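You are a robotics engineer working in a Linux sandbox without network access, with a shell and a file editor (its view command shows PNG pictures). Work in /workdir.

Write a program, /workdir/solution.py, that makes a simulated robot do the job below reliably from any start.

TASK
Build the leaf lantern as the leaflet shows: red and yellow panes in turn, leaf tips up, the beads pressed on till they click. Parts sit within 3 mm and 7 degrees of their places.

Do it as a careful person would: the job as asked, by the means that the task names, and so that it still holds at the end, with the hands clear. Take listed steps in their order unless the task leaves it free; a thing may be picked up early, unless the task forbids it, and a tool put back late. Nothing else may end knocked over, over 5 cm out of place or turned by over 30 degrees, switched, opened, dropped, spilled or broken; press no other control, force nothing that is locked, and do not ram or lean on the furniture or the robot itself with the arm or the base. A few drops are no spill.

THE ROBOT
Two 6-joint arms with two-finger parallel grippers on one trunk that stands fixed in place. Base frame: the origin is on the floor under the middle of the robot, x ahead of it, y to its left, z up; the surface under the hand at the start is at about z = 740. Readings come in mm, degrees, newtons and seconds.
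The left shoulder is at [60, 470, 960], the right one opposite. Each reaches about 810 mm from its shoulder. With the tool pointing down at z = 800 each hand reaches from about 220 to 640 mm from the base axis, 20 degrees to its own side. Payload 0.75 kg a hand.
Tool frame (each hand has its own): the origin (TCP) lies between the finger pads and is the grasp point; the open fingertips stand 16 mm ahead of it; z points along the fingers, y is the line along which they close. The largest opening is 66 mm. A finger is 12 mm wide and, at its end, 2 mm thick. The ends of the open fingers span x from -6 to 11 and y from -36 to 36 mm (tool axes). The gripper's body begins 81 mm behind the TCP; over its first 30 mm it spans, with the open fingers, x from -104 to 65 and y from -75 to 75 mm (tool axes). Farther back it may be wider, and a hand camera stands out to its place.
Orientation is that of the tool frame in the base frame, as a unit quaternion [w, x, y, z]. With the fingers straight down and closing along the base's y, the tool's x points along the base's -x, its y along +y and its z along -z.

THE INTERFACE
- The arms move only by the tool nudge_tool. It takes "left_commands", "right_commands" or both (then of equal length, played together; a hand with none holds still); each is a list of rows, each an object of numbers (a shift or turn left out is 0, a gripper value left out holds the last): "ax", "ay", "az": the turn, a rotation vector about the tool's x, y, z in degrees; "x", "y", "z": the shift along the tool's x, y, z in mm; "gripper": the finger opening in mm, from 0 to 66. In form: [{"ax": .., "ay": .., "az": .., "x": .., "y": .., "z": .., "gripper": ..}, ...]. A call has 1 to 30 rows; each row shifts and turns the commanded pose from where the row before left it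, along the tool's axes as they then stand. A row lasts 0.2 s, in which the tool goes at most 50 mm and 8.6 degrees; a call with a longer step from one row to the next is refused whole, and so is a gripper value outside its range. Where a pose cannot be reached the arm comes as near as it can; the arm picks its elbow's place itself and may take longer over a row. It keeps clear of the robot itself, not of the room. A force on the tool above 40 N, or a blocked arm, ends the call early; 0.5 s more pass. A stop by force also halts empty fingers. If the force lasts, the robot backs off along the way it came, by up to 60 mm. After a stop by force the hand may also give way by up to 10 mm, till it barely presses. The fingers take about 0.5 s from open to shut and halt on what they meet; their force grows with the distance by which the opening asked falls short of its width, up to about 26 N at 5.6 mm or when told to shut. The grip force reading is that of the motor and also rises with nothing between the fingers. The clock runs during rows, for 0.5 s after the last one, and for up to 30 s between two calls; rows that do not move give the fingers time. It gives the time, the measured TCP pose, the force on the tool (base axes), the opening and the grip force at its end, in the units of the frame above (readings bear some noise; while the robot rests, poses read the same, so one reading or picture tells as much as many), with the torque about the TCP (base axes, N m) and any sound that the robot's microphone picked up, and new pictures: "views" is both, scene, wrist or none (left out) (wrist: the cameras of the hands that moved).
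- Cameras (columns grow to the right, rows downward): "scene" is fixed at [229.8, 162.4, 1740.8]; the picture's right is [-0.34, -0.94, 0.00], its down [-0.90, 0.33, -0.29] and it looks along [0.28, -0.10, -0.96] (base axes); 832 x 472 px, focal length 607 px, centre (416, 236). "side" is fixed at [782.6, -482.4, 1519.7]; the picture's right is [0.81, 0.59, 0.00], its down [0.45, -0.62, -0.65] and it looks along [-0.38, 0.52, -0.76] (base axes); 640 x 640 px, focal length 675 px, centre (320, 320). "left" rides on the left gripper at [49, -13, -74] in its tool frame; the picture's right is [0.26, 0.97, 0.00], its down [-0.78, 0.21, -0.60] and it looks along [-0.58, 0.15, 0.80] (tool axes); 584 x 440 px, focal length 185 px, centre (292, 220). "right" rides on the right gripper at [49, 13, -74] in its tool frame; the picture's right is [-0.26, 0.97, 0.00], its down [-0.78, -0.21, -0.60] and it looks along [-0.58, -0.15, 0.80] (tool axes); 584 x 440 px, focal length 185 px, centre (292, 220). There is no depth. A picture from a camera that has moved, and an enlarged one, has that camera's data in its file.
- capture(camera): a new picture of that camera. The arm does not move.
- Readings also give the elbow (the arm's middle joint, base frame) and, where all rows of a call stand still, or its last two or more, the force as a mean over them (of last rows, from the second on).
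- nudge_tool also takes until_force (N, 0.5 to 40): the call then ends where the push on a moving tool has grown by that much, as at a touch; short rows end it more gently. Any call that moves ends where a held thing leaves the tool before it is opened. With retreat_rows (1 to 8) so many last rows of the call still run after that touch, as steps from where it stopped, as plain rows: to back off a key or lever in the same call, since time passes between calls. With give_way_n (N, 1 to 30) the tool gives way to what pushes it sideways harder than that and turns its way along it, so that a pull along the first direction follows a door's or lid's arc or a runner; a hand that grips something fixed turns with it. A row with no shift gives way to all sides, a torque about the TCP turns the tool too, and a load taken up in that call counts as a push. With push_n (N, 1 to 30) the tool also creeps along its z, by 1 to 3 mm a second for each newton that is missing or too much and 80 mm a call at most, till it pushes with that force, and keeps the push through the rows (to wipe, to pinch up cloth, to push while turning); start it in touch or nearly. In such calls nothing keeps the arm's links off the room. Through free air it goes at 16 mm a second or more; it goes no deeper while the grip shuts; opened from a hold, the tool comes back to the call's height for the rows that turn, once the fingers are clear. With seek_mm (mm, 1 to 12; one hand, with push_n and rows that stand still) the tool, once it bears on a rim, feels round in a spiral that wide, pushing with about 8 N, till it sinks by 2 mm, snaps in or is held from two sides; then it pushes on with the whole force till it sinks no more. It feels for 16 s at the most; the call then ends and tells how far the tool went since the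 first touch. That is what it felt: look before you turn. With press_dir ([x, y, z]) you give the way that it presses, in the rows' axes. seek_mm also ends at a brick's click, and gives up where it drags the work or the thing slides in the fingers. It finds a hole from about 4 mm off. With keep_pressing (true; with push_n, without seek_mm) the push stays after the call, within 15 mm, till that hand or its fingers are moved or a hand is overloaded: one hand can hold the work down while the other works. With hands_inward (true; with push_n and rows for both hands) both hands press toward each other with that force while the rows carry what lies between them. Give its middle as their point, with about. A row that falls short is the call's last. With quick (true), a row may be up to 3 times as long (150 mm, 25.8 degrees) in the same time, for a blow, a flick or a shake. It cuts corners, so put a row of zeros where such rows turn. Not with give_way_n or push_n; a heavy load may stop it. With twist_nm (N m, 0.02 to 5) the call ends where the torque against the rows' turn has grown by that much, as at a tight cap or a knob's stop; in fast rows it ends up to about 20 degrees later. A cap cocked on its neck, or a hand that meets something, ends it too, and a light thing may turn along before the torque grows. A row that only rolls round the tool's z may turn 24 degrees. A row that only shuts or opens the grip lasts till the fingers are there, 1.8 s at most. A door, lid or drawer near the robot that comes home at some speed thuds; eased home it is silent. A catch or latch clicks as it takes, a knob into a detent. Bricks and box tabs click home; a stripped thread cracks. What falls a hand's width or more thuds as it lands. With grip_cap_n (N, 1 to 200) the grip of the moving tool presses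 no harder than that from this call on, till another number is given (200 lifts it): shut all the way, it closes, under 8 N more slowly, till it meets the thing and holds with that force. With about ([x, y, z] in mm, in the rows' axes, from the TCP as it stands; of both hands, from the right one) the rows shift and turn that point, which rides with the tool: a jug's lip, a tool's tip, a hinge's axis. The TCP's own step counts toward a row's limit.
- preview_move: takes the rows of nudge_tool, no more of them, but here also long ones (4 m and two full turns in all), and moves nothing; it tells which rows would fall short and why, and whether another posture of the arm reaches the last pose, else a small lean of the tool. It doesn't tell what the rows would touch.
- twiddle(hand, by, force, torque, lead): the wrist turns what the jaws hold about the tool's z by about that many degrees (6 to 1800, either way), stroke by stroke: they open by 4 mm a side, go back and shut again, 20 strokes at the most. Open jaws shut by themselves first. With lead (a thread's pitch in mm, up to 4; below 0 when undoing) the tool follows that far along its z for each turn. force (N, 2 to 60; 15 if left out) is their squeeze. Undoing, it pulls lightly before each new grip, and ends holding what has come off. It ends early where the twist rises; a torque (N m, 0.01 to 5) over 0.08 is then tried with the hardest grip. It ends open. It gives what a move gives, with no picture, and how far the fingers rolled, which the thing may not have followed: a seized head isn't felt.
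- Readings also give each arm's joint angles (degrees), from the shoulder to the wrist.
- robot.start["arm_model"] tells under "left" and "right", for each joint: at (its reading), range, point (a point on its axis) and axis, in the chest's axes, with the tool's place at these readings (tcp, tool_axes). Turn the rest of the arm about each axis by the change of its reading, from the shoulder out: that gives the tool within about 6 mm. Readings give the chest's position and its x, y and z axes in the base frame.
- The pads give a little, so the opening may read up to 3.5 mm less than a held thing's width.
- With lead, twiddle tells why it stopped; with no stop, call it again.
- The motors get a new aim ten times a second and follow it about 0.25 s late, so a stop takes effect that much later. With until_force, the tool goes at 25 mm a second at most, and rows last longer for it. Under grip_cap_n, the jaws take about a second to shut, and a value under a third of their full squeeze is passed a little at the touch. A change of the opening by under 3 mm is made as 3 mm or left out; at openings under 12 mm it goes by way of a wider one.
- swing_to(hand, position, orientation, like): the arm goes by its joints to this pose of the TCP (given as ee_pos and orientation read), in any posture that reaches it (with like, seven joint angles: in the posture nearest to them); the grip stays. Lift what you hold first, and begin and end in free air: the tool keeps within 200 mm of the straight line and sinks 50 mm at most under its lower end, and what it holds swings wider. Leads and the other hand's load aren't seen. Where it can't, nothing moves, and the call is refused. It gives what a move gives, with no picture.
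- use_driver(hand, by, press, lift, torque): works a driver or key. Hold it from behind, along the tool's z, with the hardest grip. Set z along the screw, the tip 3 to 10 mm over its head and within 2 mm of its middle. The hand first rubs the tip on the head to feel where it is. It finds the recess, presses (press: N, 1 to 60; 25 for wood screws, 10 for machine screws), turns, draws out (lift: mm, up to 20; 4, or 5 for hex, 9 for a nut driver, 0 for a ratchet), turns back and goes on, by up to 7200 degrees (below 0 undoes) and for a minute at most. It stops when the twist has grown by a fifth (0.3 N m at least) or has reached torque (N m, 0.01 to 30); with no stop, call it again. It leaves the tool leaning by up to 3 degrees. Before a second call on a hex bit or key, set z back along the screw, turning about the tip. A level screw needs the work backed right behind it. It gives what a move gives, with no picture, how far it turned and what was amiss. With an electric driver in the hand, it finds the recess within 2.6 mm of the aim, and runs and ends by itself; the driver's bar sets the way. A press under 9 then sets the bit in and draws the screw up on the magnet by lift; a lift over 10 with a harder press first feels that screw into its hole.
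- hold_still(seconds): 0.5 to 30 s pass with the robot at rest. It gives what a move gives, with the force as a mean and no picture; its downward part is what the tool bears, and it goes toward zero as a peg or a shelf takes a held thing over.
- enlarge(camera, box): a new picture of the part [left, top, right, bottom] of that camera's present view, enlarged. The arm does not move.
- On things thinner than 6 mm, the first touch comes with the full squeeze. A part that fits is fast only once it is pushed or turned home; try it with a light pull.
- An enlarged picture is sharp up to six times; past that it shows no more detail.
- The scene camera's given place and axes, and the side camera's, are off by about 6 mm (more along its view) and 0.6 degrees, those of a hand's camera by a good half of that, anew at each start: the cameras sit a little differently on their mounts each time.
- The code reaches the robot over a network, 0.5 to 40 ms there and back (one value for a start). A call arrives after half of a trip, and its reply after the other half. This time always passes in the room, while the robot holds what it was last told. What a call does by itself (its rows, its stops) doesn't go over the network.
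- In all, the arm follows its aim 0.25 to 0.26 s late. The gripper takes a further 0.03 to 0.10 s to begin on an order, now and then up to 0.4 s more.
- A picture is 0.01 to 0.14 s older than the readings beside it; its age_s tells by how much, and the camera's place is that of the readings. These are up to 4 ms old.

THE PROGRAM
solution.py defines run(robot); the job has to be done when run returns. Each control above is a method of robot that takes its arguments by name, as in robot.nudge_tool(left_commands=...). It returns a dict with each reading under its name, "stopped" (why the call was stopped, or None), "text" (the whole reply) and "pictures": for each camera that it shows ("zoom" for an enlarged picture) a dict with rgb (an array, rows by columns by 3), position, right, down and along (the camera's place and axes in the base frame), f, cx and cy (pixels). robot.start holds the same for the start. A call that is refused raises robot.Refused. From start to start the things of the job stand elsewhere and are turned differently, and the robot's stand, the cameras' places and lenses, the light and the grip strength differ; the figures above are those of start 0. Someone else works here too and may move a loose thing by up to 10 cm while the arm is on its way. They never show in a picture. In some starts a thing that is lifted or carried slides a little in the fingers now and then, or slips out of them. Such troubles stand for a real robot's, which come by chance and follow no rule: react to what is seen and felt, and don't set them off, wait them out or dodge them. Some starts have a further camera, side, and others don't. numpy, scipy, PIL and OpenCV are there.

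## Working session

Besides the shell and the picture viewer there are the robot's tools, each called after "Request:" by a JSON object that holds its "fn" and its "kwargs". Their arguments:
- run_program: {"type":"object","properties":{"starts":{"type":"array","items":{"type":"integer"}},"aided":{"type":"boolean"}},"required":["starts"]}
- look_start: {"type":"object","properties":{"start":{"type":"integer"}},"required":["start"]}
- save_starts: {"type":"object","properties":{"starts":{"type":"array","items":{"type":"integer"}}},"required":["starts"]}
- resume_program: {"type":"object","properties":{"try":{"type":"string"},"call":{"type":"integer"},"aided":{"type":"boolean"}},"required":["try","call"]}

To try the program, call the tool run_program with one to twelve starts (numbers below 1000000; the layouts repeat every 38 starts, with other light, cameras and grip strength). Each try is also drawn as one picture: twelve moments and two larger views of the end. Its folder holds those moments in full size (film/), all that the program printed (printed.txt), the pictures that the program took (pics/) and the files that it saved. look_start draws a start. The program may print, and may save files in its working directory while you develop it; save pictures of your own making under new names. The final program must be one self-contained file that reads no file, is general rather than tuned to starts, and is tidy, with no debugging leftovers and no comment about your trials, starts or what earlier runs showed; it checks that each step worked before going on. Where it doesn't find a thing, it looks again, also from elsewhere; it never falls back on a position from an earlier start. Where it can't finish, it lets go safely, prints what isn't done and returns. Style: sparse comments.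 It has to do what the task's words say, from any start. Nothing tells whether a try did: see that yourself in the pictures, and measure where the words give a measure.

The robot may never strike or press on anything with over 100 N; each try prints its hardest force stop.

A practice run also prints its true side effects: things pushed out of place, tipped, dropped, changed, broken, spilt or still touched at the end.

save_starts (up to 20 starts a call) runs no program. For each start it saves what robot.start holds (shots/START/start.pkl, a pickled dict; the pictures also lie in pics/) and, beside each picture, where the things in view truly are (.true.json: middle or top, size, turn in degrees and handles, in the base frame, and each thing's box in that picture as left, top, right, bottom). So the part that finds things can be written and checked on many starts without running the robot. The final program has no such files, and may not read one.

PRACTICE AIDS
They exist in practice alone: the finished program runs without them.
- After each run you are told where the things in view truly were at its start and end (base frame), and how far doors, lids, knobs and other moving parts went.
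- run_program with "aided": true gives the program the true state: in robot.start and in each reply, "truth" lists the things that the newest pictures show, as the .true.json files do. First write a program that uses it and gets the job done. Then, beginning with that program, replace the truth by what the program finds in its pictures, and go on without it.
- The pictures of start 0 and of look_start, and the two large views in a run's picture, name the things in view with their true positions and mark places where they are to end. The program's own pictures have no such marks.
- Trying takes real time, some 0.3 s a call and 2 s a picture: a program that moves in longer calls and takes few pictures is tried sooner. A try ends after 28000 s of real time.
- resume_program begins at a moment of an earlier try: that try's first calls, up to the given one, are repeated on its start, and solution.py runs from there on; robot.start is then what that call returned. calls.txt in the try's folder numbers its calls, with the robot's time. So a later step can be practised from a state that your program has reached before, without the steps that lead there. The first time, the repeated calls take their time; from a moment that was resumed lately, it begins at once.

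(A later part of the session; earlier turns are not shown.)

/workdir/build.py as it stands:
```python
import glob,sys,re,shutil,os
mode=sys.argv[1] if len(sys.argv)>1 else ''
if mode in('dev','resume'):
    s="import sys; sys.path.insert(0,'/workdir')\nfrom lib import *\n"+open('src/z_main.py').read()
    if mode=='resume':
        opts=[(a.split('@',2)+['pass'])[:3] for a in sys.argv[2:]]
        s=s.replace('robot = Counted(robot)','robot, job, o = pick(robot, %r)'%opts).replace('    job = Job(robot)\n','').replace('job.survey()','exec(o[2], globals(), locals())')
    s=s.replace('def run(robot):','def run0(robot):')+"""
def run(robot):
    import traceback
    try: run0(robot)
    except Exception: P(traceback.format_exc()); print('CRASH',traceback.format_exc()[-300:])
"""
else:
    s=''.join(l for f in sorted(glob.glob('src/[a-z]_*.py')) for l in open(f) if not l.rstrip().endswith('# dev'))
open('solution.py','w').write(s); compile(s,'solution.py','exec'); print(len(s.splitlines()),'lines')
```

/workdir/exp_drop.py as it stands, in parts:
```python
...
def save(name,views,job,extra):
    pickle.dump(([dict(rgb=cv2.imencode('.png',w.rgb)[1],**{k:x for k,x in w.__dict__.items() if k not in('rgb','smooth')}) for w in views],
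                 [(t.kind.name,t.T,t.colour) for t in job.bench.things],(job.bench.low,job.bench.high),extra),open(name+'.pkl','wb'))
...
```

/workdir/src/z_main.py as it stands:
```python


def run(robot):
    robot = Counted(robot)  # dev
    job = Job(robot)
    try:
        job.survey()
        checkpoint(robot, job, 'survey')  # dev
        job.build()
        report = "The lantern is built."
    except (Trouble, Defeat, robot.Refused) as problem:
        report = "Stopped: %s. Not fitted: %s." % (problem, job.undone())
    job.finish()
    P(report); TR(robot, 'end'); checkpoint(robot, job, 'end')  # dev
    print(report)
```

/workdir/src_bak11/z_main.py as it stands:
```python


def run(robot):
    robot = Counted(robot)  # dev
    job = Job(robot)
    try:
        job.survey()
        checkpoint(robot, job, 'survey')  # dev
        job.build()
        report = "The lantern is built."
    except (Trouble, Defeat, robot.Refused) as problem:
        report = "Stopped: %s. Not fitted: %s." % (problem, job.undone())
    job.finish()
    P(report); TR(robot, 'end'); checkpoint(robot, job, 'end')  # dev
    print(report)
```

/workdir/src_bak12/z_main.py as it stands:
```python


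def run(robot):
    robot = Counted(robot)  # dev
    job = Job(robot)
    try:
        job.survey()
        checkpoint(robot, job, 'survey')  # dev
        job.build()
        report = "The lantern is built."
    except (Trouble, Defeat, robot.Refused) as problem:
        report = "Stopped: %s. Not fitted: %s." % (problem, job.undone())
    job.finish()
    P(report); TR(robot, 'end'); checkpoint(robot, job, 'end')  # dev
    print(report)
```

View /workdir/runs/040_start214/film.png

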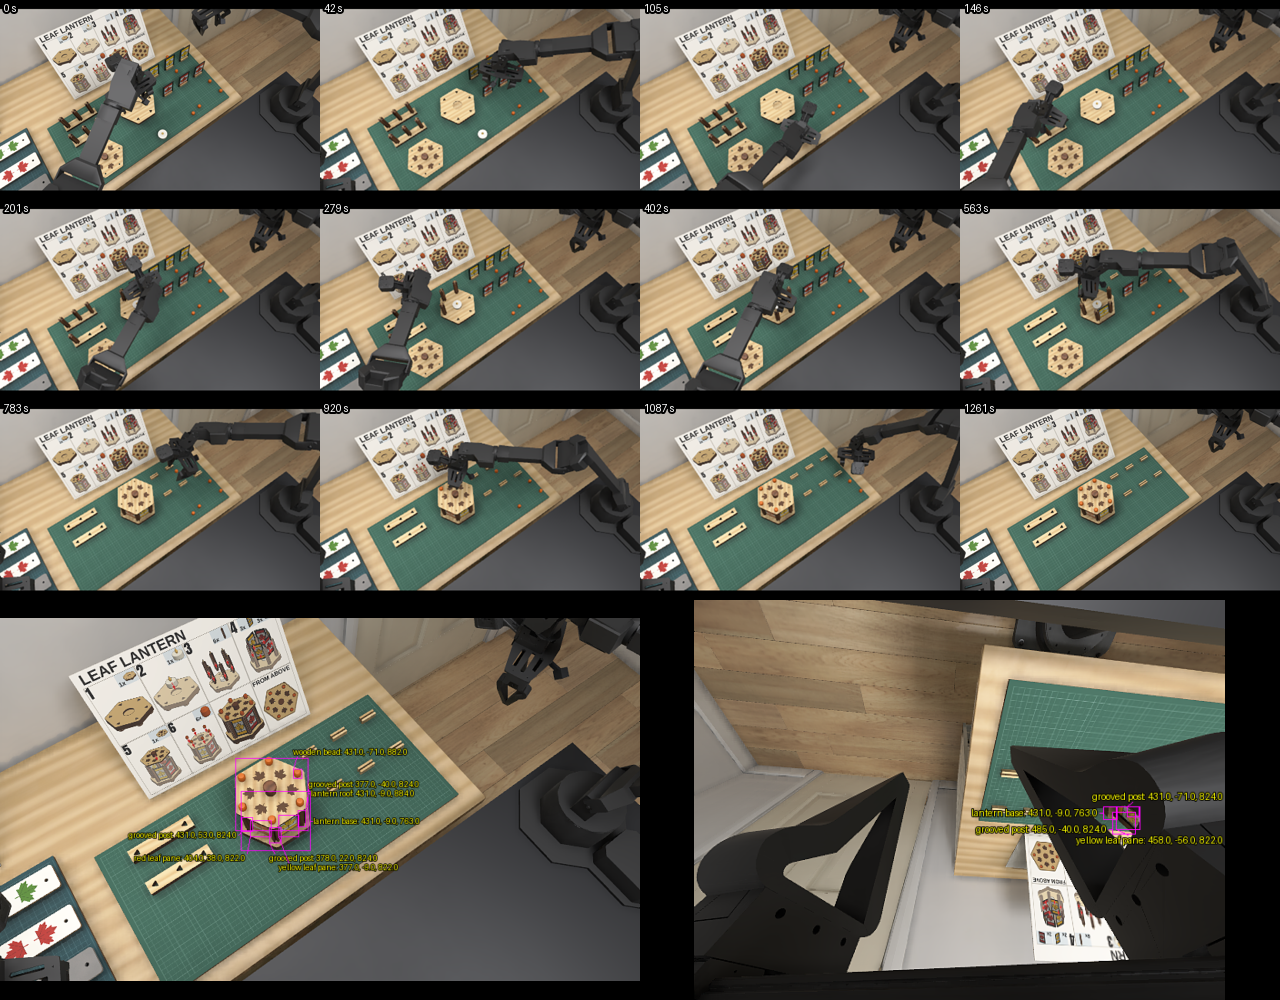

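```bash
cd /workdir && python3 - <<'EOF'
from PIL import Image
import glob
a=Image.open('runs/040_start214/film/11_1261s.png'); print(a.size)
w,h=a.size
a=a.crop((int(w*0.09),0,int(w*0.52),int(h*0.66))); a=a.resize((a.width*3,a.height*3),Image.LANCZOS); a.save('pics/a.png'); print(a.size)
EOF
```

```text
(640, 400)
(825, 792)
```

View /workdir/pics/a.png

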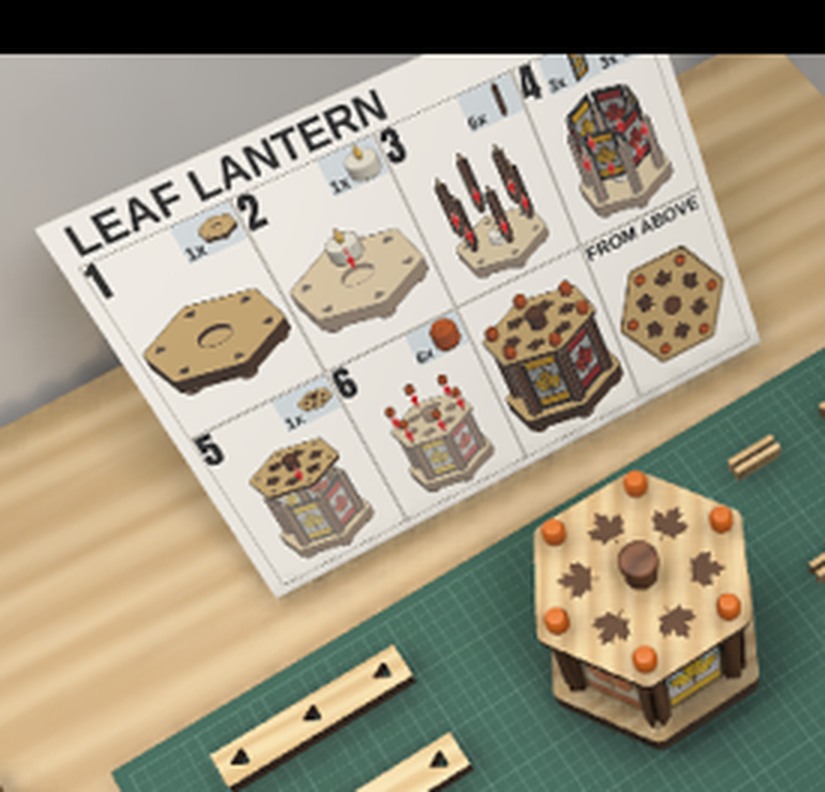

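View /workdir/start0/pics/000_side.png

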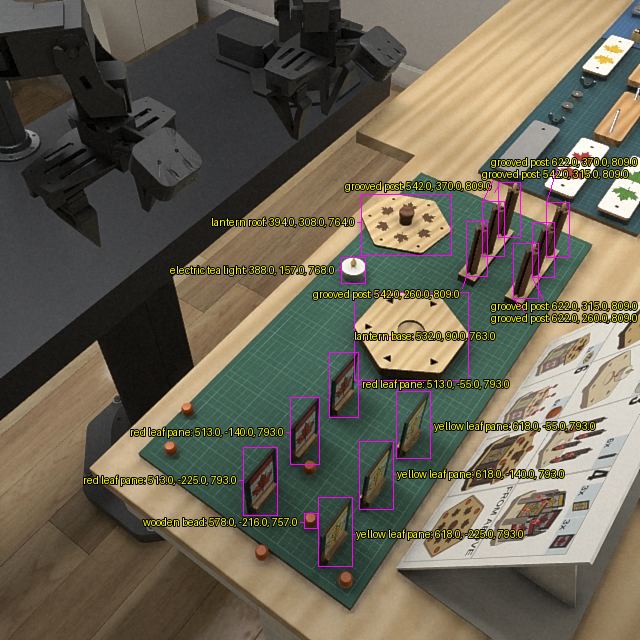

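```bash
cd /workdir && python3 build.py && cp solution.py clean_v2.py && python3 build.py dev
```

```text
2494 lines
22 lines
```

Request:
{"fn": "run_program", "kwargs": {"starts": [988,989,990,991,992,993,994,995,996,997,1004,1006], "aided": true}}

```text
start 988: the program ran to its end; ended at 1399 s after 1177 calls; force stops 0; side effects: none; picture: runs/041_start988/film.png
truly, at the start (base frame, mm): lantern base middle [532.0, 90.0, 763.0], turned -90.0 degrees; electric tea light middle [388.0, 157.0, 768.0], turned -38.0 degrees; grooved post middle [542.0, 370.0, 809.0], turned -90.0 degrees; grooved post middle [542.0, 315.0, 809.0], turned -90.0 degrees; grooved post middle [542.0, 260.0, 809.0], turned -90.0 degrees; grooved post middle [622.0, 370.0, 809.0], turned -90.0 degrees; grooved post middle [622.0, 315.0, 809.0], turned -90.0 degrees; grooved post middle [622.0, 260.0, 809.0], turned -90.0 degrees; red leaf pane middle [513.0, -55.0, 793.0], turned -90.0 degrees; yellow leaf pane middle [618.0, -55.0, 793.0], turned -90.0 degrees; red leaf pane middle [513.0, -140.0, 793.0], turned -90.0 degrees; yellow leaf pane middle [618.0, -140.0, 793.0], turned -90.0 degrees; red leaf pane middle [513.0, -225.0, 793.0], turned -90.0 degrees; yellow leaf pane middle [618.0, -225.0, 793.0], turned -90.0 degrees; lantern roof middle [394.0, 308.0, 764.0], turned 81.0 degrees; wooden bead middle [578.0, -216.0, 757.0], turned 69.0 degrees
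truly, at the end (base frame, mm): lantern base middle [532.0, 90.0, 763.0], turned -90.0 degrees; electric tea light middle [532.0, 90.0, 791.0], turned 22.0 degrees; grooved post middle [586.0, 59.0, 824.0], turned -30.0 degrees; grooved post middle [532.0, 152.0, 824.0], turned -150.0 degrees; grooved post middle [585.0, 121.0, 824.0], turned -89.0 degrees; grooved post middle [532.0, 28.0, 824.0], turned -89.0 degrees; grooved post middle [478.0, 59.0, 824.0], turned -150.0 degrees; grooved post middle [478.0, 121.0, 824.0], turned -90.0 degrees; red leaf pane middle [478.0, 90.0, 822.0], turned -90.0 degrees; yellow leaf pane middle [505.0, 43.0, 822.0], turned -30.0 degrees; red leaf pane middle [559.0, 137.0, 822.0], turned -30.0 degrees; yellow leaf pane middle [585.0, 90.0, 822.0], turned 90.0 degrees; red leaf pane middle [559.0, 44.0, 822.0], turned -150.0 degrees; yellow leaf pane middle [505.0, 137.0, 822.0], turned -150.0 degrees; lantern roof middle [532.0, 90.0, 883.0], turned 150.0 degrees; wooden bead middle [478.0, 59.0, 882.0], turned 47.0 degrees
The lantern is built.

start 989: the program ran to its end; ended at 1325 s after 1051 calls; force stops 0; side effects: none; picture: runs/041_start989/film.png
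truly, at the start (base frame, mm): lantern base middle [482.0, 90.0, 763.0], turned -90.0 degrees; electric tea light middle [317.0, 52.0, 768.0], turned -166.0 degrees; grooved post middle [492.0, 370.0, 809.0], turned -90.0 degrees; grooved post middle [492.0, 315.0, 809.0], turned -90.0 degrees; grooved post middle [492.0, 260.0, 809.0], turned -90.0 degrees; grooved post middle [572.0, 370.0, 809.0], turned -90.0 degrees; grooved post middle [572.0, 315.0, 809.0], turned -90.0 degrees; grooved post middle [572.0, 260.0, 809.0], turned -90.0 degrees; red leaf pane middle [463.0, -55.0, 793.0], turned -90.0 degrees; yellow leaf pane middle [568.0, -55.0, 793.0], turned -90.0 degrees; red leaf pane middle [463.0, -140.0, 793.0], turned -90.0 degrees; yellow leaf pane middle [568.0, -140.0, 793.0], turned -90.0 degrees; red leaf pane middle [463.0, -225.0, 793.0], turned -90.0 degrees; yellow leaf pane middle [568.0, -225.0, 793.0], turned -90.0 degrees; lantern roof middle [377.0, 310.0, 764.0], turned -90.0 degrees; wooden bead middle [329.0, -224.0, 757.0], turned 134.0 degrees
truly, at the end (base frame, mm): lantern base middle [482.0, 90.0, 763.0], turned -90.0 degrees; electric tea light middle [482.0, 90.0, 791.0], turned -151.0 degrees; grooved post middle [482.0, 152.0, 824.0], turned -150.0 degrees; grooved post middle [428.0, 59.0, 824.0], turned -150.0 degrees; grooved post middle [428.0, 121.0, 824.0], turned -90.0 degrees; grooved post middle [536.0, 59.0, 824.0], turned -150.0 degrees; grooved post middle [536.0, 121.0, 824.0], turned -90.0 degrees; grooved post middle [482.0, 28.0, 824.0], turned -90.0 degrees; yellow leaf pane middle [455.0, 136.0, 822.0], turned -150.0 degrees; red leaf pane middle [428.0, 90.0, 822.0], turned -90.0 degrees; yellow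 leaf pane middle [455.0, 44.0, 822.0], turned -30.0 degrees; red leaf pane middle [508.0, 44.0, 822.0], turned -150.0 degrees; yellow leaf pane middle [535.0, 90.0, 822.0], turned -90.0 degrees; lantern roof middle [482.0, 90.0, 884.0], turned -90.0 degrees; wooden bead middle [482.0, 152.0, 882.0], turned 171.0 degrees; wooden bead middle [536.0, 121.0, 882.0], turned -127.0 degrees
The lantern is built.

start 990: the program ran to its end; ended at 1216 s after 1028 calls; force stops 0; side effects: none; picture: runs/041_start990/film.png
truly, at the start (base frame, mm): lantern base middle [482.0, 140.0, 763.0], turned -90.0 degrees; electric tea light middle [350.0, 74.0, 768.0], turned -34.0 degrees; grooved post middle [492.0, 420.0, 809.0], turned -90.0 degrees; grooved post middle [492.0, 365.0, 809.0], turned -90.0 degrees; grooved post middle [492.0, 310.0, 809.0], turned -90.0 degrees; grooved post middle [572.0, 420.0, 809.0], turned -90.0 degrees; grooved post middle [572.0, 365.0, 809.0], turned -90.0 degrees; grooved post middle [572.0, 310.0, 809.0], turned -90.0 degrees; red leaf pane middle [463.0, -5.0, 793.0], turned -90.0 degrees; yellow leaf pane middle [568.0, -5.0, 793.0], turned -90.0 degrees; red leaf pane middle [463.0, -90.0, 793.0], turned -90.0 degrees; yellow leaf pane middle [568.0, -90.0, 793.0], turned -90.0 degrees; red leaf pane middle [463.0, -175.0, 793.0], turned -90.0 degrees; yellow leaf pane middle [568.0, -175.0, 793.0], turned -90.0 degrees; lantern roof middle [377.0, 360.0, 764.0], turned -90.0 degrees; wooden bead middle [495.0, -73.0, 757.0], turned -22.0 degrees
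truly, at the end (base frame, mm): lantern base middle [482.0, 140.0, 763.0], turned -90.0 degrees; electric tea light middle [482.0, 140.0, 791.0], turned -4.0 degrees; grooved post middle [536.0, 171.0, 824.0], turned -91.0 degrees; grooved post middle [428.0, 171.0, 824.0], turned -90.0 degrees; grooved post middle [428.0, 109.0, 824.0], turned -150.0 degrees; grooved post middle [536.0, 109.0, 824.0], turned -150.0 degrees; grooved post middle [482.0, 202.0, 824.0], turned -150.0 degrees; grooved post middle [482.0, 78.0, 824.0], turned -90.0 degrees; red leaf pane middle [535.0, 140.0, 822.0], turned -90.0 degrees; yellow leaf pane middle [428.0, 140.0, 822.0], turned -90.0 degrees; red leaf pane middle [455.0, 186.0, 822.0], turned 30.0 degrees; yellow leaf pane middle [508.0, 187.0, 822.0], turned -30.0 degrees; red leaf pane middle [455.0, 93.0, 822.0], turned -30.0 degrees; yellow leaf pane middle [509.0, 94.0, 822.0], turned -150.0 degrees; lantern roof middle [482.0, 140.0, 883.0], turned -90.0 degrees; wooden bead middle [428.0, 109.0, 882.0], turned -51.0 degrees
The lantern is built.

start 991: the program ran to its end; ended at 1235 s after 968 calls; force stops 0; side effects: none; picture: runs/041_start991/film.png
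truly, at the start (base frame, mm): lantern base middle [482.0, -10.0, 763.0], turned -90.0 degrees; electric tea light middle [344.0, -68.0, 768.0], turned 165.0 degrees; grooved post middle [492.0, 270.0, 809.0], turned -90.0 degrees; grooved post middle [492.0, 215.0, 809.0], turned -90.0 degrees; grooved post middle [492.0, 160.0, 809.0], turned -90.0 degrees; grooved post middle [572.0, 270.0, 809.0], turned -90.0 degrees; grooved post middle [572.0, 215.0, 809.0], turned -90.0 degrees; grooved post middle [572.0, 160.0, 809.0], turned -90.0 degrees; red leaf pane middle [463.0, -155.0, 793.0], turned -90.0 degrees; yellow leaf pane middle [568.0, -155.0, 793.0], turned -90.0 degrees; red leaf pane middle [463.0, -240.0, 793.0], turned -90.0 degrees; yellow leaf pane middle [568.0, -240.0, 793.0], turned -90.0 degrees; red leaf pane middle [463.0, -325.0, 793.0], turned -90.0 degrees; yellow leaf pane middle [568.0, -325.0, 793.0], turned -90.0 degrees; lantern roof middle [368.0, 236.0, 764.0], turned -25.0 degrees; wooden bead middle [300.0, -259.0, 757.0], turned 163.0 degrees
truly, at the end (base frame, mm): lantern base middle [480.0, -12.0, 763.0], turned -90.0 degrees; electric tea light middle [480.0, -12.0, 791.0], turned 150.0 degrees; grooved post middle [427.0, -44.0, 824.0], turned -150.0 degrees; grooved post middle [427.0, 19.0, 824.0], turned -90.0 degrees; grooved post middle [534.0, -43.0, 824.0], turned 90.0 degrees; grooved post middle [534.0, 20.0, 824.0], turned -90.0 degrees; grooved post middle [480.0, 50.0, 824.0], turned -150.0 degrees; grooved post middle [481.0, -74.0, 824.0], turned -90.0 degrees; red leaf pane middle [453.0, 34.0, 822.0], turned -149.0 degrees; yellow leaf pane middle [507.0, 34.0, 822.0], turned -29.0 degrees; red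 leaf pane middle [455.0, -59.0, 822.0], turned 151.0 degrees; yellow leaf pane middle [427.0, -13.0, 822.0], turned -90.0 degrees; red leaf pane middle [534.0, -12.0, 822.0], turned -90.0 degrees; yellow leaf pane middle [508.0, -58.0, 822.0], turned -150.0 degrees; lantern roof middle [480.0, -12.0, 884.0], turned 91.0 degrees; wooden bead middle [427.0, -44.0, 882.0], turned 178.0 degrees
The lantern is built.

start 992: the program ran to its end; ended at 1431 s after 1144 calls; force stops 0; side effects: none; picture: runs/041_start992/film.png
truly, at the start (base frame, mm): lantern base middle [482.0, 90.0, 763.0], turned -90.0 degrees; electric tea light middle [312.0, 194.0, 768.0], turned -86.0 degrees; grooved post middle [492.0, 370.0, 809.0], turned -90.0 degrees; grooved post middle [492.0, 315.0, 809.0], turned -90.0 degrees; grooved post middle [492.0, 260.0, 809.0], turned -90.0 degrees; grooved post middle [572.0, 370.0, 809.0], turned -90.0 degrees; grooved post middle [572.0, 315.0, 809.0], turned -90.0 degrees; grooved post middle [572.0, 260.0, 809.0], turned -90.0 degrees; red leaf pane middle [463.0, -55.0, 793.0], turned -90.0 degrees; yellow leaf pane middle [568.0, -55.0, 793.0], turned -90.0 degrees; red leaf pane middle [463.0, -140.0, 793.0], turned -90.0 degrees; yellow leaf pane middle [568.0, -140.0, 793.0], turned -90.0 degrees; red leaf pane middle [463.0, -225.0, 793.0], turned -90.0 degrees; yellow leaf pane middle [568.0, -225.0, 793.0], turned -90.0 degrees; lantern roof middle [377.0, 310.0, 764.0], turned -90.0 degrees; wooden bead middle [358.0, -69.0, 757.0], turned 126.0 degrees
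truly, at the end (base frame, mm): lantern base middle [481.0, 91.0, 763.0], turned -89.0 degrees; electric tea light middle [481.0, 91.0, 791.0], turned -85.0 degrees; grooved post middle [480.0, 152.0, 824.0], turned -149.0 degrees; grooved post middle [428.0, 59.0, 824.0], turned -149.0 degrees; grooved post middle [427.0, 121.0, 824.0], turned -90.0 degrees; grooved post middle [535.0, 60.0, 824.0], turned -149.0 degrees; grooved post middle [534.0, 122.0, 824.0], turned -89.0 degrees; grooved post middle [482.0, 28.0, 824.0], turned -89.0 degrees; red leaf pane middle [507.0, 137.0, 822.0], turned 151.0 degrees; yellow leaf pane middle [453.0, 136.0, 822.0], turned -149.0 degrees; red leaf pane middle [427.0, 89.0, 822.0], turned -89.0 degrees; yellow leaf pane middle [454.0, 43.0, 822.0], turned -29.0 degrees; red leaf pane middle [509.0, 44.0, 822.0], turned -149.0 degrees; yellow leaf pane middle [535.0, 91.0, 822.0], turned -89.0 degrees; lantern roof middle [481.0, 90.0, 883.0], turned -89.0 degrees; wooden bead middle [535.0, 60.0, 882.0], turned 152.0 degrees
The lantern is built.

start 993: the program ran to its end; ended at 1288 s after 1003 calls; force stops 0; side effects: none; picture: runs/041_start993/film.png
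truly, at the start (base frame, mm): lantern base middle [482.0, -10.0, 763.0], turned -90.0 degrees; electric tea light middle [315.0, -27.0, 768.0], turned -148.0 degrees; grooved post middle [492.0, 270.0, 809.0], turned -90.0 degrees; grooved post middle [492.0, 215.0, 809.0], turned -90.0 degrees; grooved post middle [492.0, 160.0, 809.0], turned -90.0 degrees; grooved post middle [572.0, 270.0, 809.0], turned -90.0 degrees; grooved post middle [572.0, 215.0, 809.0], turned -90.0 degrees; grooved post middle [572.0, 160.0, 809.0], turned -90.0 degrees; red leaf pane middle [463.0, -155.0, 793.0], turned -90.0 degrees; yellow leaf pane middle [568.0, -155.0, 793.0], turned -90.0 degrees; red leaf pane middle [463.0, -240.0, 793.0], turned -90.0 degrees; yellow leaf pane middle [568.0, -240.0, 793.0], turned -90.0 degrees; red leaf pane middle [463.0, -325.0, 793.0], turned -90.0 degrees; yellow leaf pane middle [568.0, -325.0, 793.0], turned -90.0 degrees; lantern roof middle [377.0, 210.0, 764.0], turned -90.0 degrees; wooden bead middle [311.0, -324.0, 757.0], turned -146.0 degrees
truly, at the end (base frame, mm): lantern base middle [481.0, -10.0, 763.0], turned -90.0 degrees; electric tea light middle [481.0, -10.0, 791.0], turned -164.0 degrees; grooved post middle [428.0, -41.0, 824.0], turned -150.0 degrees; grooved post middle [427.0, 21.0, 824.0], turned -89.0 degrees; grooved post middle [535.0, -41.0, 824.0], turned 92.0 degrees; grooved post middle [535.0, 21.0, 824.0], turned -90.0 degrees; grooved post middle [481.0, -72.0, 824.0], turned -90.0 degrees; grooved post middle [481.0, 52.0, 824.0], turned -150.0 degrees; red leaf pane middle [455.0, -57.0, 822.0], turned 150.0 degrees; yellow leaf pane middle [508.0, 36.0, 822.0], turned -29.0 degrees;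 red leaf pane middle [454.0, 37.0, 822.0], turned 30.0 degrees; yellow leaf pane middle [428.0, -10.0, 822.0], turned -90.0 degrees; red leaf pane middle [535.0, -10.0, 822.0], turned -90.0 degrees; yellow leaf pane middle [509.0, -57.0, 822.0], turned -150.0 degrees; lantern roof middle [481.0, -10.0, 883.0], turned 30.0 degrees; wooden bead middle [428.0, -41.0, 882.0], turned -130.0 degrees
The lantern is built.

start 994: the program ran to its end; ended at 1146 s after 930 calls; force stops 0; side effects: none; picture: runs/041_start994/film.png
truly, at the start (base frame, mm): lantern base middle [482.0, 140.0, 763.0], turned -90.0 degrees; electric tea light middle [341.0, 106.0, 768.0], turned 147.0 degrees; grooved post middle [492.0, 420.0, 809.0], turned -90.0 degrees; grooved post middle [492.0, 365.0, 809.0], turned -90.0 degrees; grooved post middle [492.0, 310.0, 809.0], turned -90.0 degrees; grooved post middle [572.0, 420.0, 809.0], turned -90.0 degrees; grooved post middle [572.0, 365.0, 809.0], turned -90.0 degrees; grooved post middle [572.0, 310.0, 809.0], turned -90.0 degrees; red leaf pane middle [463.0, -5.0, 793.0], turned -90.0 degrees; yellow leaf pane middle [568.0, -5.0, 793.0], turned -90.0 degrees; red leaf pane middle [463.0, -90.0, 793.0], turned -90.0 degrees; yellow leaf pane middle [568.0, -90.0, 793.0], turned -90.0 degrees; red leaf pane middle [463.0, -175.0, 793.0], turned -90.0 degrees; yellow leaf pane middle [568.0, -175.0, 793.0], turned -90.0 degrees; lantern roof middle [334.0, 361.0, 764.0], turned -69.0 degrees; wooden bead middle [378.0, -163.0, 757.0], turned 67.0 degrees
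truly, at the end (base frame, mm): lantern base middle [481.0, 141.0, 763.0], turned -90.0 degrees; electric tea light middle [481.0, 140.0, 791.0], turned 162.0 degrees; grooved post middle [481.0, 78.0, 824.0], turned -90.0 degrees; grooved post middle [481.0, 202.0, 824.0], turned -150.0 degrees; grooved post middle [428.0, 172.0, 824.0], turned -90.0 degrees; grooved post middle [535.0, 109.0, 824.0], turned -150.0 degrees; grooved post middle [535.0, 171.0, 824.0], turned -90.0 degrees; grooved post middle [427.0, 110.0, 824.0], turned -150.0 degrees; red leaf pane middle [535.0, 140.0, 822.0], turned -90.0 degrees; yellow leaf pane middle [428.0, 140.0, 822.0], turned -90.0 degrees; red leaf pane middle [454.0, 187.0, 822.0], turned 30.0 degrees; yellow leaf pane middle [508.0, 187.0, 822.0], turned -29.0 degrees; red leaf pane middle [455.0, 94.0, 822.0], turned -30.0 degrees; yellow leaf pane middle [508.0, 94.0, 822.0], turned -150.0 degrees; lantern roof middle [481.0, 140.0, 884.0], turned -90.0 degrees; wooden bead middle [535.0, 171.0, 882.0], turned 3.0 degrees
The lantern is built.

start 995: the program ran to its end; ended at 1264 s after 1030 calls; force stops 0; side effects: none; picture: runs/041_start995/film.png
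truly, at the start (base frame, mm): lantern base middle [482.0, 90.0, 763.0], turned -90.0 degrees; electric tea light middle [341.0, 177.0, 768.0], turned -138.0 degrees; grooved post middle [492.0, 370.0, 809.0], turned -90.0 degrees; grooved post middle [492.0, 315.0, 809.0], turned -90.0 degrees; grooved post middle [492.0, 260.0, 809.0], turned -90.0 degrees; grooved post middle [572.0, 370.0, 809.0], turned -90.0 degrees; grooved post middle [572.0, 315.0, 809.0], turned -90.0 degrees; grooved post middle [572.0, 260.0, 809.0], turned -90.0 degrees; red leaf pane middle [463.0, -55.0, 793.0], turned -90.0 degrees; yellow leaf pane middle [568.0, -55.0, 793.0], turned -90.0 degrees; red leaf pane middle [463.0, -140.0, 793.0], turned -90.0 degrees; yellow leaf pane middle [568.0, -140.0, 793.0], turned -90.0 degrees; red leaf pane middle [463.0, -225.0, 793.0], turned -90.0 degrees; yellow leaf pane middle [568.0, -225.0, 793.0], turned -90.0 degrees; lantern roof middle [330.0, 343.0, 764.0], turned -89.0 degrees; wooden bead middle [323.0, -315.0, 748.0], turned 18.0 degrees
truly, at the end (base frame, mm): lantern base middle [482.0, 90.0, 763.0], turned -90.0 degrees; electric tea light middle [482.0, 90.0, 791.0], turned -139.0 degrees; grooved post middle [482.0, 152.0, 824.0], turned -150.0 degrees; grooved post middle [428.0, 121.0, 824.0], turned -89.0 degrees; grooved post middle [482.0, 28.0, 824.0], turned -90.0 degrees; grooved post middle [536.0, 60.0, 824.0], turned -149.0 degrees; grooved post middle [428.0, 59.0, 824.0], turned -150.0 degrees; grooved post middle [536.0, 121.0, 824.0], turned -90.0 degrees; red leaf pane middle [535.0, 90.0, 822.0], turned -90.0 degrees; yellow leaf pane middle [428.0, 90.0, 822.0], turned -90.0 degrees; red leaf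 pane middle [456.0, 44.0, 822.0], turned -30.0 degrees; yellow leaf pane middle [509.0, 136.0, 822.0], turned -30.0 degrees; red leaf pane middle [455.0, 137.0, 822.0], turned -150.0 degrees; yellow leaf pane middle [509.0, 44.0, 822.0], turned -150.0 degrees; lantern roof middle [482.0, 90.0, 883.0], turned -90.0 degrees; wooden bead middle [428.0, 121.0, 882.0], turned -3.0 degrees
The lantern is built.

start 996: the program ran to its end; ended at 1271 s after 1048 calls; force stops 0; side effects: none; picture: runs/041_start996/film.png
truly, at the start (base frame, mm): lantern base middle [532.0, -10.0, 763.0], turned -90.0 degrees; electric tea light middle [388.0, -106.0, 768.0], turned -16.0 degrees; grooved post middle [542.0, 270.0, 809.0], turned -90.0 degrees; grooved post middle [542.0, 215.0, 809.0], turned -90.0 degrees; grooved post middle [542.0, 160.0, 809.0], turned -90.0 degrees; grooved post middle [622.0, 270.0, 809.0], turned -90.0 degrees; grooved post middle [622.0, 215.0, 809.0], turned -90.0 degrees; grooved post middle [622.0, 160.0, 809.0], turned -90.0 degrees; red leaf pane middle [513.0, -155.0, 793.0], turned -90.0 degrees; yellow leaf pane middle [618.0, -155.0, 793.0], turned -90.0 degrees; red leaf pane middle [513.0, -240.0, 793.0], turned -90.0 degrees; yellow leaf pane middle [618.0, -240.0, 793.0], turned -90.0 degrees; red leaf pane middle [513.0, -325.0, 793.0], turned -90.0 degrees; yellow leaf pane middle [618.0, -325.0, 793.0], turned -90.0 degrees; lantern roof middle [397.0, 226.0, 764.0], turned -18.0 degrees; wooden bead middle [589.0, -228.0, 757.0], turned 91.0 degrees
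truly, at the end (base frame, mm): lantern base middle [533.0, -9.0, 763.0], turned -90.0 degrees; electric tea light middle [533.0, -9.0, 791.0], turned 0.0 degrees; grooved post middle [533.0, -71.0, 824.0], turned 30.0 degrees; grooved post middle [479.0, 22.0, 824.0], turned -89.0 degrees; grooved post middle [587.0, -40.0, 824.0], turned 90.0 degrees; grooved post middle [586.0, 23.0, 824.0], turned -90.0 degrees; grooved post middle [479.0, -40.0, 824.0], turned -30.0 degrees; grooved post middle [532.0, 53.0, 824.0], turned -150.0 degrees; red leaf pane middle [587.0, -9.0, 822.0], turned -90.0 degrees; yellow leaf pane middle [559.0, 38.0, 822.0], turned -30.0 degrees; red leaf pane middle [506.0, 38.0, 822.0], turned -150.0 degrees; yellow leaf pane middle [479.0, -9.0, 822.0], turned -90.0 degrees; red leaf pane middle [506.0, -55.0, 822.0], turned -30.0 degrees; yellow leaf pane middle [560.0, -55.0, 822.0], turned -150.0 degrees; lantern roof middle [533.0, -9.0, 883.0], turned 90.0 degrees; wooden bead middle [479.0, 22.0, 882.0], turned 167.0 degrees
The lantern is built.

start 997: the program ran to its end; ended at 1102 s after 929 calls; force stops 0; side effects: none; picture: runs/041_start997/film.png
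truly, at the start (base frame, mm): lantern base middle [432.0, 40.0, 763.0], turned -90.0 degrees; electric tea light middle [282.0, 116.0, 768.0], turned 119.0 degrees; grooved post middle [442.0, 320.0, 809.0], turned -90.0 degrees; grooved post middle [442.0, 265.0, 809.0], turned -90.0 degrees; grooved post middle [442.0, 210.0, 809.0], turned -90.0 degrees; grooved post middle [522.0, 320.0, 809.0], turned -90.0 degrees; grooved post middle [522.0, 265.0, 809.0], turned -90.0 degrees; grooved post middle [522.0, 210.0, 809.0], turned -90.0 degrees; red leaf pane middle [413.0, -105.0, 793.0], turned -90.0 degrees; yellow leaf pane middle [518.0, -105.0, 793.0], turned -90.0 degrees; red leaf pane middle [413.0, -190.0, 793.0], turned -90.0 degrees; yellow leaf pane middle [518.0, -190.0, 793.0], turned -90.0 degrees; red leaf pane middle [413.0, -275.0, 793.0], turned -90.0 degrees; yellow leaf pane middle [518.0, -275.0, 793.0], turned -90.0 degrees; lantern roof middle [327.0, 260.0, 764.0], turned -90.0 degrees; wooden bead middle [457.0, -169.0, 757.0], turned -44.0 degrees
truly, at the end (base frame, mm): lantern base middle [432.0, 40.0, 763.0], turned -90.0 degrees; electric tea light middle [432.0, 39.0, 791.0], turned 134.0 degrees; grooved post middle [379.0, 8.0, 824.0], turned -149.0 degrees; grooved post middle [379.0, 70.0, 824.0], turned -88.0 degrees; grooved post middle [433.0, -22.0, 824.0], turned -88.0 degrees; grooved post middle [486.0, 9.0, 824.0], turned -153.0 degrees; grooved post middle [432.0, 102.0, 824.0], turned -150.0 degrees; grooved post middle [486.0, 71.0, 824.0], turned -90.0 degrees; red leaf pane middle [460.0, 86.0, 822.0], turned -29.0 degrees; yellow leaf pane middle [405.0, 86.0, 822.0], turned -150.0 degrees; red leaf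 pane middle [379.0, 39.0, 822.0], turned -90.0 degrees; yellow leaf pane middle [406.0, -7.0, 822.0], turned -30.0 degrees; red leaf pane middle [460.0, -6.0, 822.0], turned -150.0 degrees; yellow leaf pane middle [486.0, 40.0, 822.0], turned -90.0 degrees; lantern roof middle [432.0, 40.0, 883.0], turned -89.0 degrees; wooden bead middle [379.0, 8.0, 882.0], turned 75.0 degrees
The lantern is built.

start 1004: the program ran to its end; ended at 1315 s after 1043 calls; force stops 0; side effects: none; picture: runs/041_start1004/film.png
truly, at the start (base frame, mm): lantern base middle [532.0, 40.0, 763.0], turned -90.0 degrees; electric tea light middle [547.0, 163.0, 768.0], turned -98.0 degrees; grooved post middle [542.0, 320.0, 809.0], turned -90.0 degrees; grooved post middle [542.0, 265.0, 809.0], turned -90.0 degrees; grooved post middle [542.0, 210.0, 809.0], turned -90.0 degrees; grooved post middle [622.0, 320.0, 809.0], turned -90.0 degrees; grooved post middle [622.0, 265.0, 809.0], turned -90.0 degrees; grooved post middle [622.0, 210.0, 809.0], turned -90.0 degrees; red leaf pane middle [513.0, -105.0, 793.0], turned -90.0 degrees; yellow leaf pane middle [618.0, -105.0, 793.0], turned -90.0 degrees; red leaf pane middle [513.0, -190.0, 793.0], turned -90.0 degrees; yellow leaf pane middle [618.0, -190.0, 793.0], turned -90.0 degrees; red leaf pane middle [513.0, -275.0, 793.0], turned -90.0 degrees; yellow leaf pane middle [618.0, -275.0, 793.0], turned -90.0 degrees; lantern roof middle [427.0, 260.0, 764.0], turned -90.0 degrees; wooden bead middle [349.0, -144.0, 757.0], turned 58.0 degrees
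truly, at the end (base frame, mm): lantern base middle [531.0, 41.0, 763.0], turned -90.0 degrees; electric tea light middle [530.0, 40.0, 791.0], turned 142.0 degrees; grooved post middle [584.0, 9.0, 824.0], turned -30.0 degrees; grooved post middle [477.0, 10.0, 824.0], turned -150.0 degrees; grooved post middle [531.0, 103.0, 824.0], turned -151.0 degrees; grooved post middle [585.0, 72.0, 824.0], turned -90.0 degrees; grooved post middle [531.0, -21.0, 824.0], turned -90.0 degrees; grooved post middle [477.0, 72.0, 824.0], turned -90.0 degrees; red leaf pane middle [558.0, 87.0, 822.0], turned -30.0 degrees; yellow leaf pane middle [504.0, -6.0, 822.0], turned -30.0 degrees; red leaf pane middle [477.0, 41.0, 822.0], turned -90.0 degrees; yellow leaf pane middle [504.0, 88.0, 822.0], turned -150.0 degrees; red leaf pane middle [558.0, -6.0, 822.0], turned -150.0 degrees; yellow leaf pane middle [584.0, 41.0, 822.0], turned -90.0 degrees; lantern roof middle [531.0, 41.0, 884.0], turned 30.0 degrees; wooden bead middle [585.0, 72.0, 882.0], turned 90.0 degrees
The lantern is built.

start 1006: the program ran to its end; ended at 1242 s after 1023 calls; force stops 0; side effects: none; picture: runs/041_start1006/film.png
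truly, at the start (base frame, mm): lantern base middle [482.0, 40.0, 763.0], turned -90.0 degrees; electric tea light middle [326.0, 3.0, 768.0], turned -76.0 degrees; grooved post middle [492.0, 320.0, 809.0], turned -90.0 degrees; grooved post middle [492.0, 265.0, 809.0], turned -90.0 degrees; grooved post middle [492.0, 210.0, 809.0], turned -90.0 degrees; grooved post middle [572.0, 320.0, 809.0], turned -90.0 degrees; grooved post middle [572.0, 265.0, 809.0], turned -90.0 degrees; grooved post middle [572.0, 210.0, 809.0], turned -90.0 degrees; red leaf pane middle [463.0, -105.0, 793.0], turned -90.0 degrees; yellow leaf pane middle [568.0, -105.0, 793.0], turned -90.0 degrees; red leaf pane middle [463.0, -190.0, 793.0], turned -90.0 degrees; yellow leaf pane middle [568.0, -190.0, 793.0], turned -90.0 degrees; red leaf pane middle [463.0, -275.0, 793.0], turned -90.0 degrees; yellow leaf pane middle [568.0, -275.0, 793.0], turned -90.0 degrees; lantern roof middle [367.0, 291.0, 764.0], turned 83.0 degrees; wooden bead middle [513.0, -158.0, 757.0], turned -166.0 degrees
truly, at the end (base frame, mm): lantern base middle [480.0, 42.0, 763.0], turned -89.0 degrees; electric tea light middle [480.0, 42.0, 791.0], turned -85.0 degrees; grooved post middle [534.0, 12.0, 824.0], turned -28.0 degrees; grooved post middle [479.0, 104.0, 824.0], turned -149.0 degrees; grooved post middle [533.0, 74.0, 824.0], turned -90.0 degrees; grooved post middle [481.0, -20.0, 824.0], turned -90.0 degrees; grooved post middle [427.0, 10.0, 824.0], turned -149.0 degrees; grooved post middle [426.0, 72.0, 824.0], turned -89.0 degrees; red leaf pane middle [506.0, 89.0, 822.0], turned -29.0 degrees; yellow leaf pane middle [452.0, 88.0, 822.0], turned -149.0 degrees; red leaf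 pane middle [507.0, -4.0, 822.0], turned -149.0 degrees; yellow leaf pane middle [454.0, -5.0, 822.0], turned -29.0 degrees; red leaf pane middle [426.0, 41.0, 822.0], turned 91.0 degrees; yellow leaf pane middle [533.0, 43.0, 822.0], turned -89.0 degrees; lantern roof middle [480.0, 42.0, 884.0], turned 151.0 degrees; wooden bead middle [481.0, -20.0, 882.0], turned -149.0 degrees
The lantern is built.
```

```bash
cd /workdir && cp clean_v2.py solution.py; for d in runs/041*; do echo == $d; grep -E 'TROUBLE|!!|Stopped|search|SHORT|SLID|miscount|^click' $d/log.txt | grep -vE '!! None heard: (a |[a-z ]*)?(snap|click)' | cut -c1-170; done; tail -3 runs/041_start989/log.txt | cut -c1-400
```

```text
== runs/041_start1004
  TROUBLE the roof is not where it was
  search roof []
click left ((0, 0, 15.8), 0, 42, (6, 16))
== runs/041_start1006
  TROUBLE the tea light is not where it was
  search tea light []
== runs/041_start988
click left ((0, 0, 15.8), 0, 30, (6, 16))
click left ((0, 0, 15.8), 0, 15, (6, 16))
click left ((0, 0, 15.8), 0, 0, (2, 16))
== runs/041_start989
  TROUBLE no straight way for the right arm
== runs/041_start990
click left ((0, 0, 15.8), 0, 0, (2, 16))
== runs/041_start991
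== runs/041_start992
  !! stopped in row 4 (left hand): the held thing left the tool; the commanded pose is now the measured one stopped in row 4 (left hand): the held thing left the tool; th
  TROUBLE the roof slipped out of the fingers
  search roof []
  TROUBLE the roof is not where it was
  search roof []
== runs/041_start993
== runs/041_start994
== runs/041_start995
== runs/041_start996
click left ((0, 0, 15.8), 0, 30, (6, 16))
== runs/041_start997
The lantern is built.
   T end base 482,90/-90/0 | be@90 r62 z125 t0 | pa@0 r53 z29 t0 | pa@120 r53 z29 t0 | pa@180 r54 z29 t0 | pa@240 r53 z29 t0 | pa@299 r53 z29 t0 | pa@61 r54 z29 t0 | po@150 r62 z16 t0 | po@210 r62 z16 t0 | po@270 r62 z16 t0 | po@30 r62 z16 t0 | po@330 r62 z16 t0 | po@90 r62 z16 t0 | ro@0 r0 z119 t0
checkpoint 1051 end cpu 261 {'swi': (2, 0.49), 'nud': (621, 3.58), 'cap': (222, 0.97), 'enl': (206, 0.9)}
```

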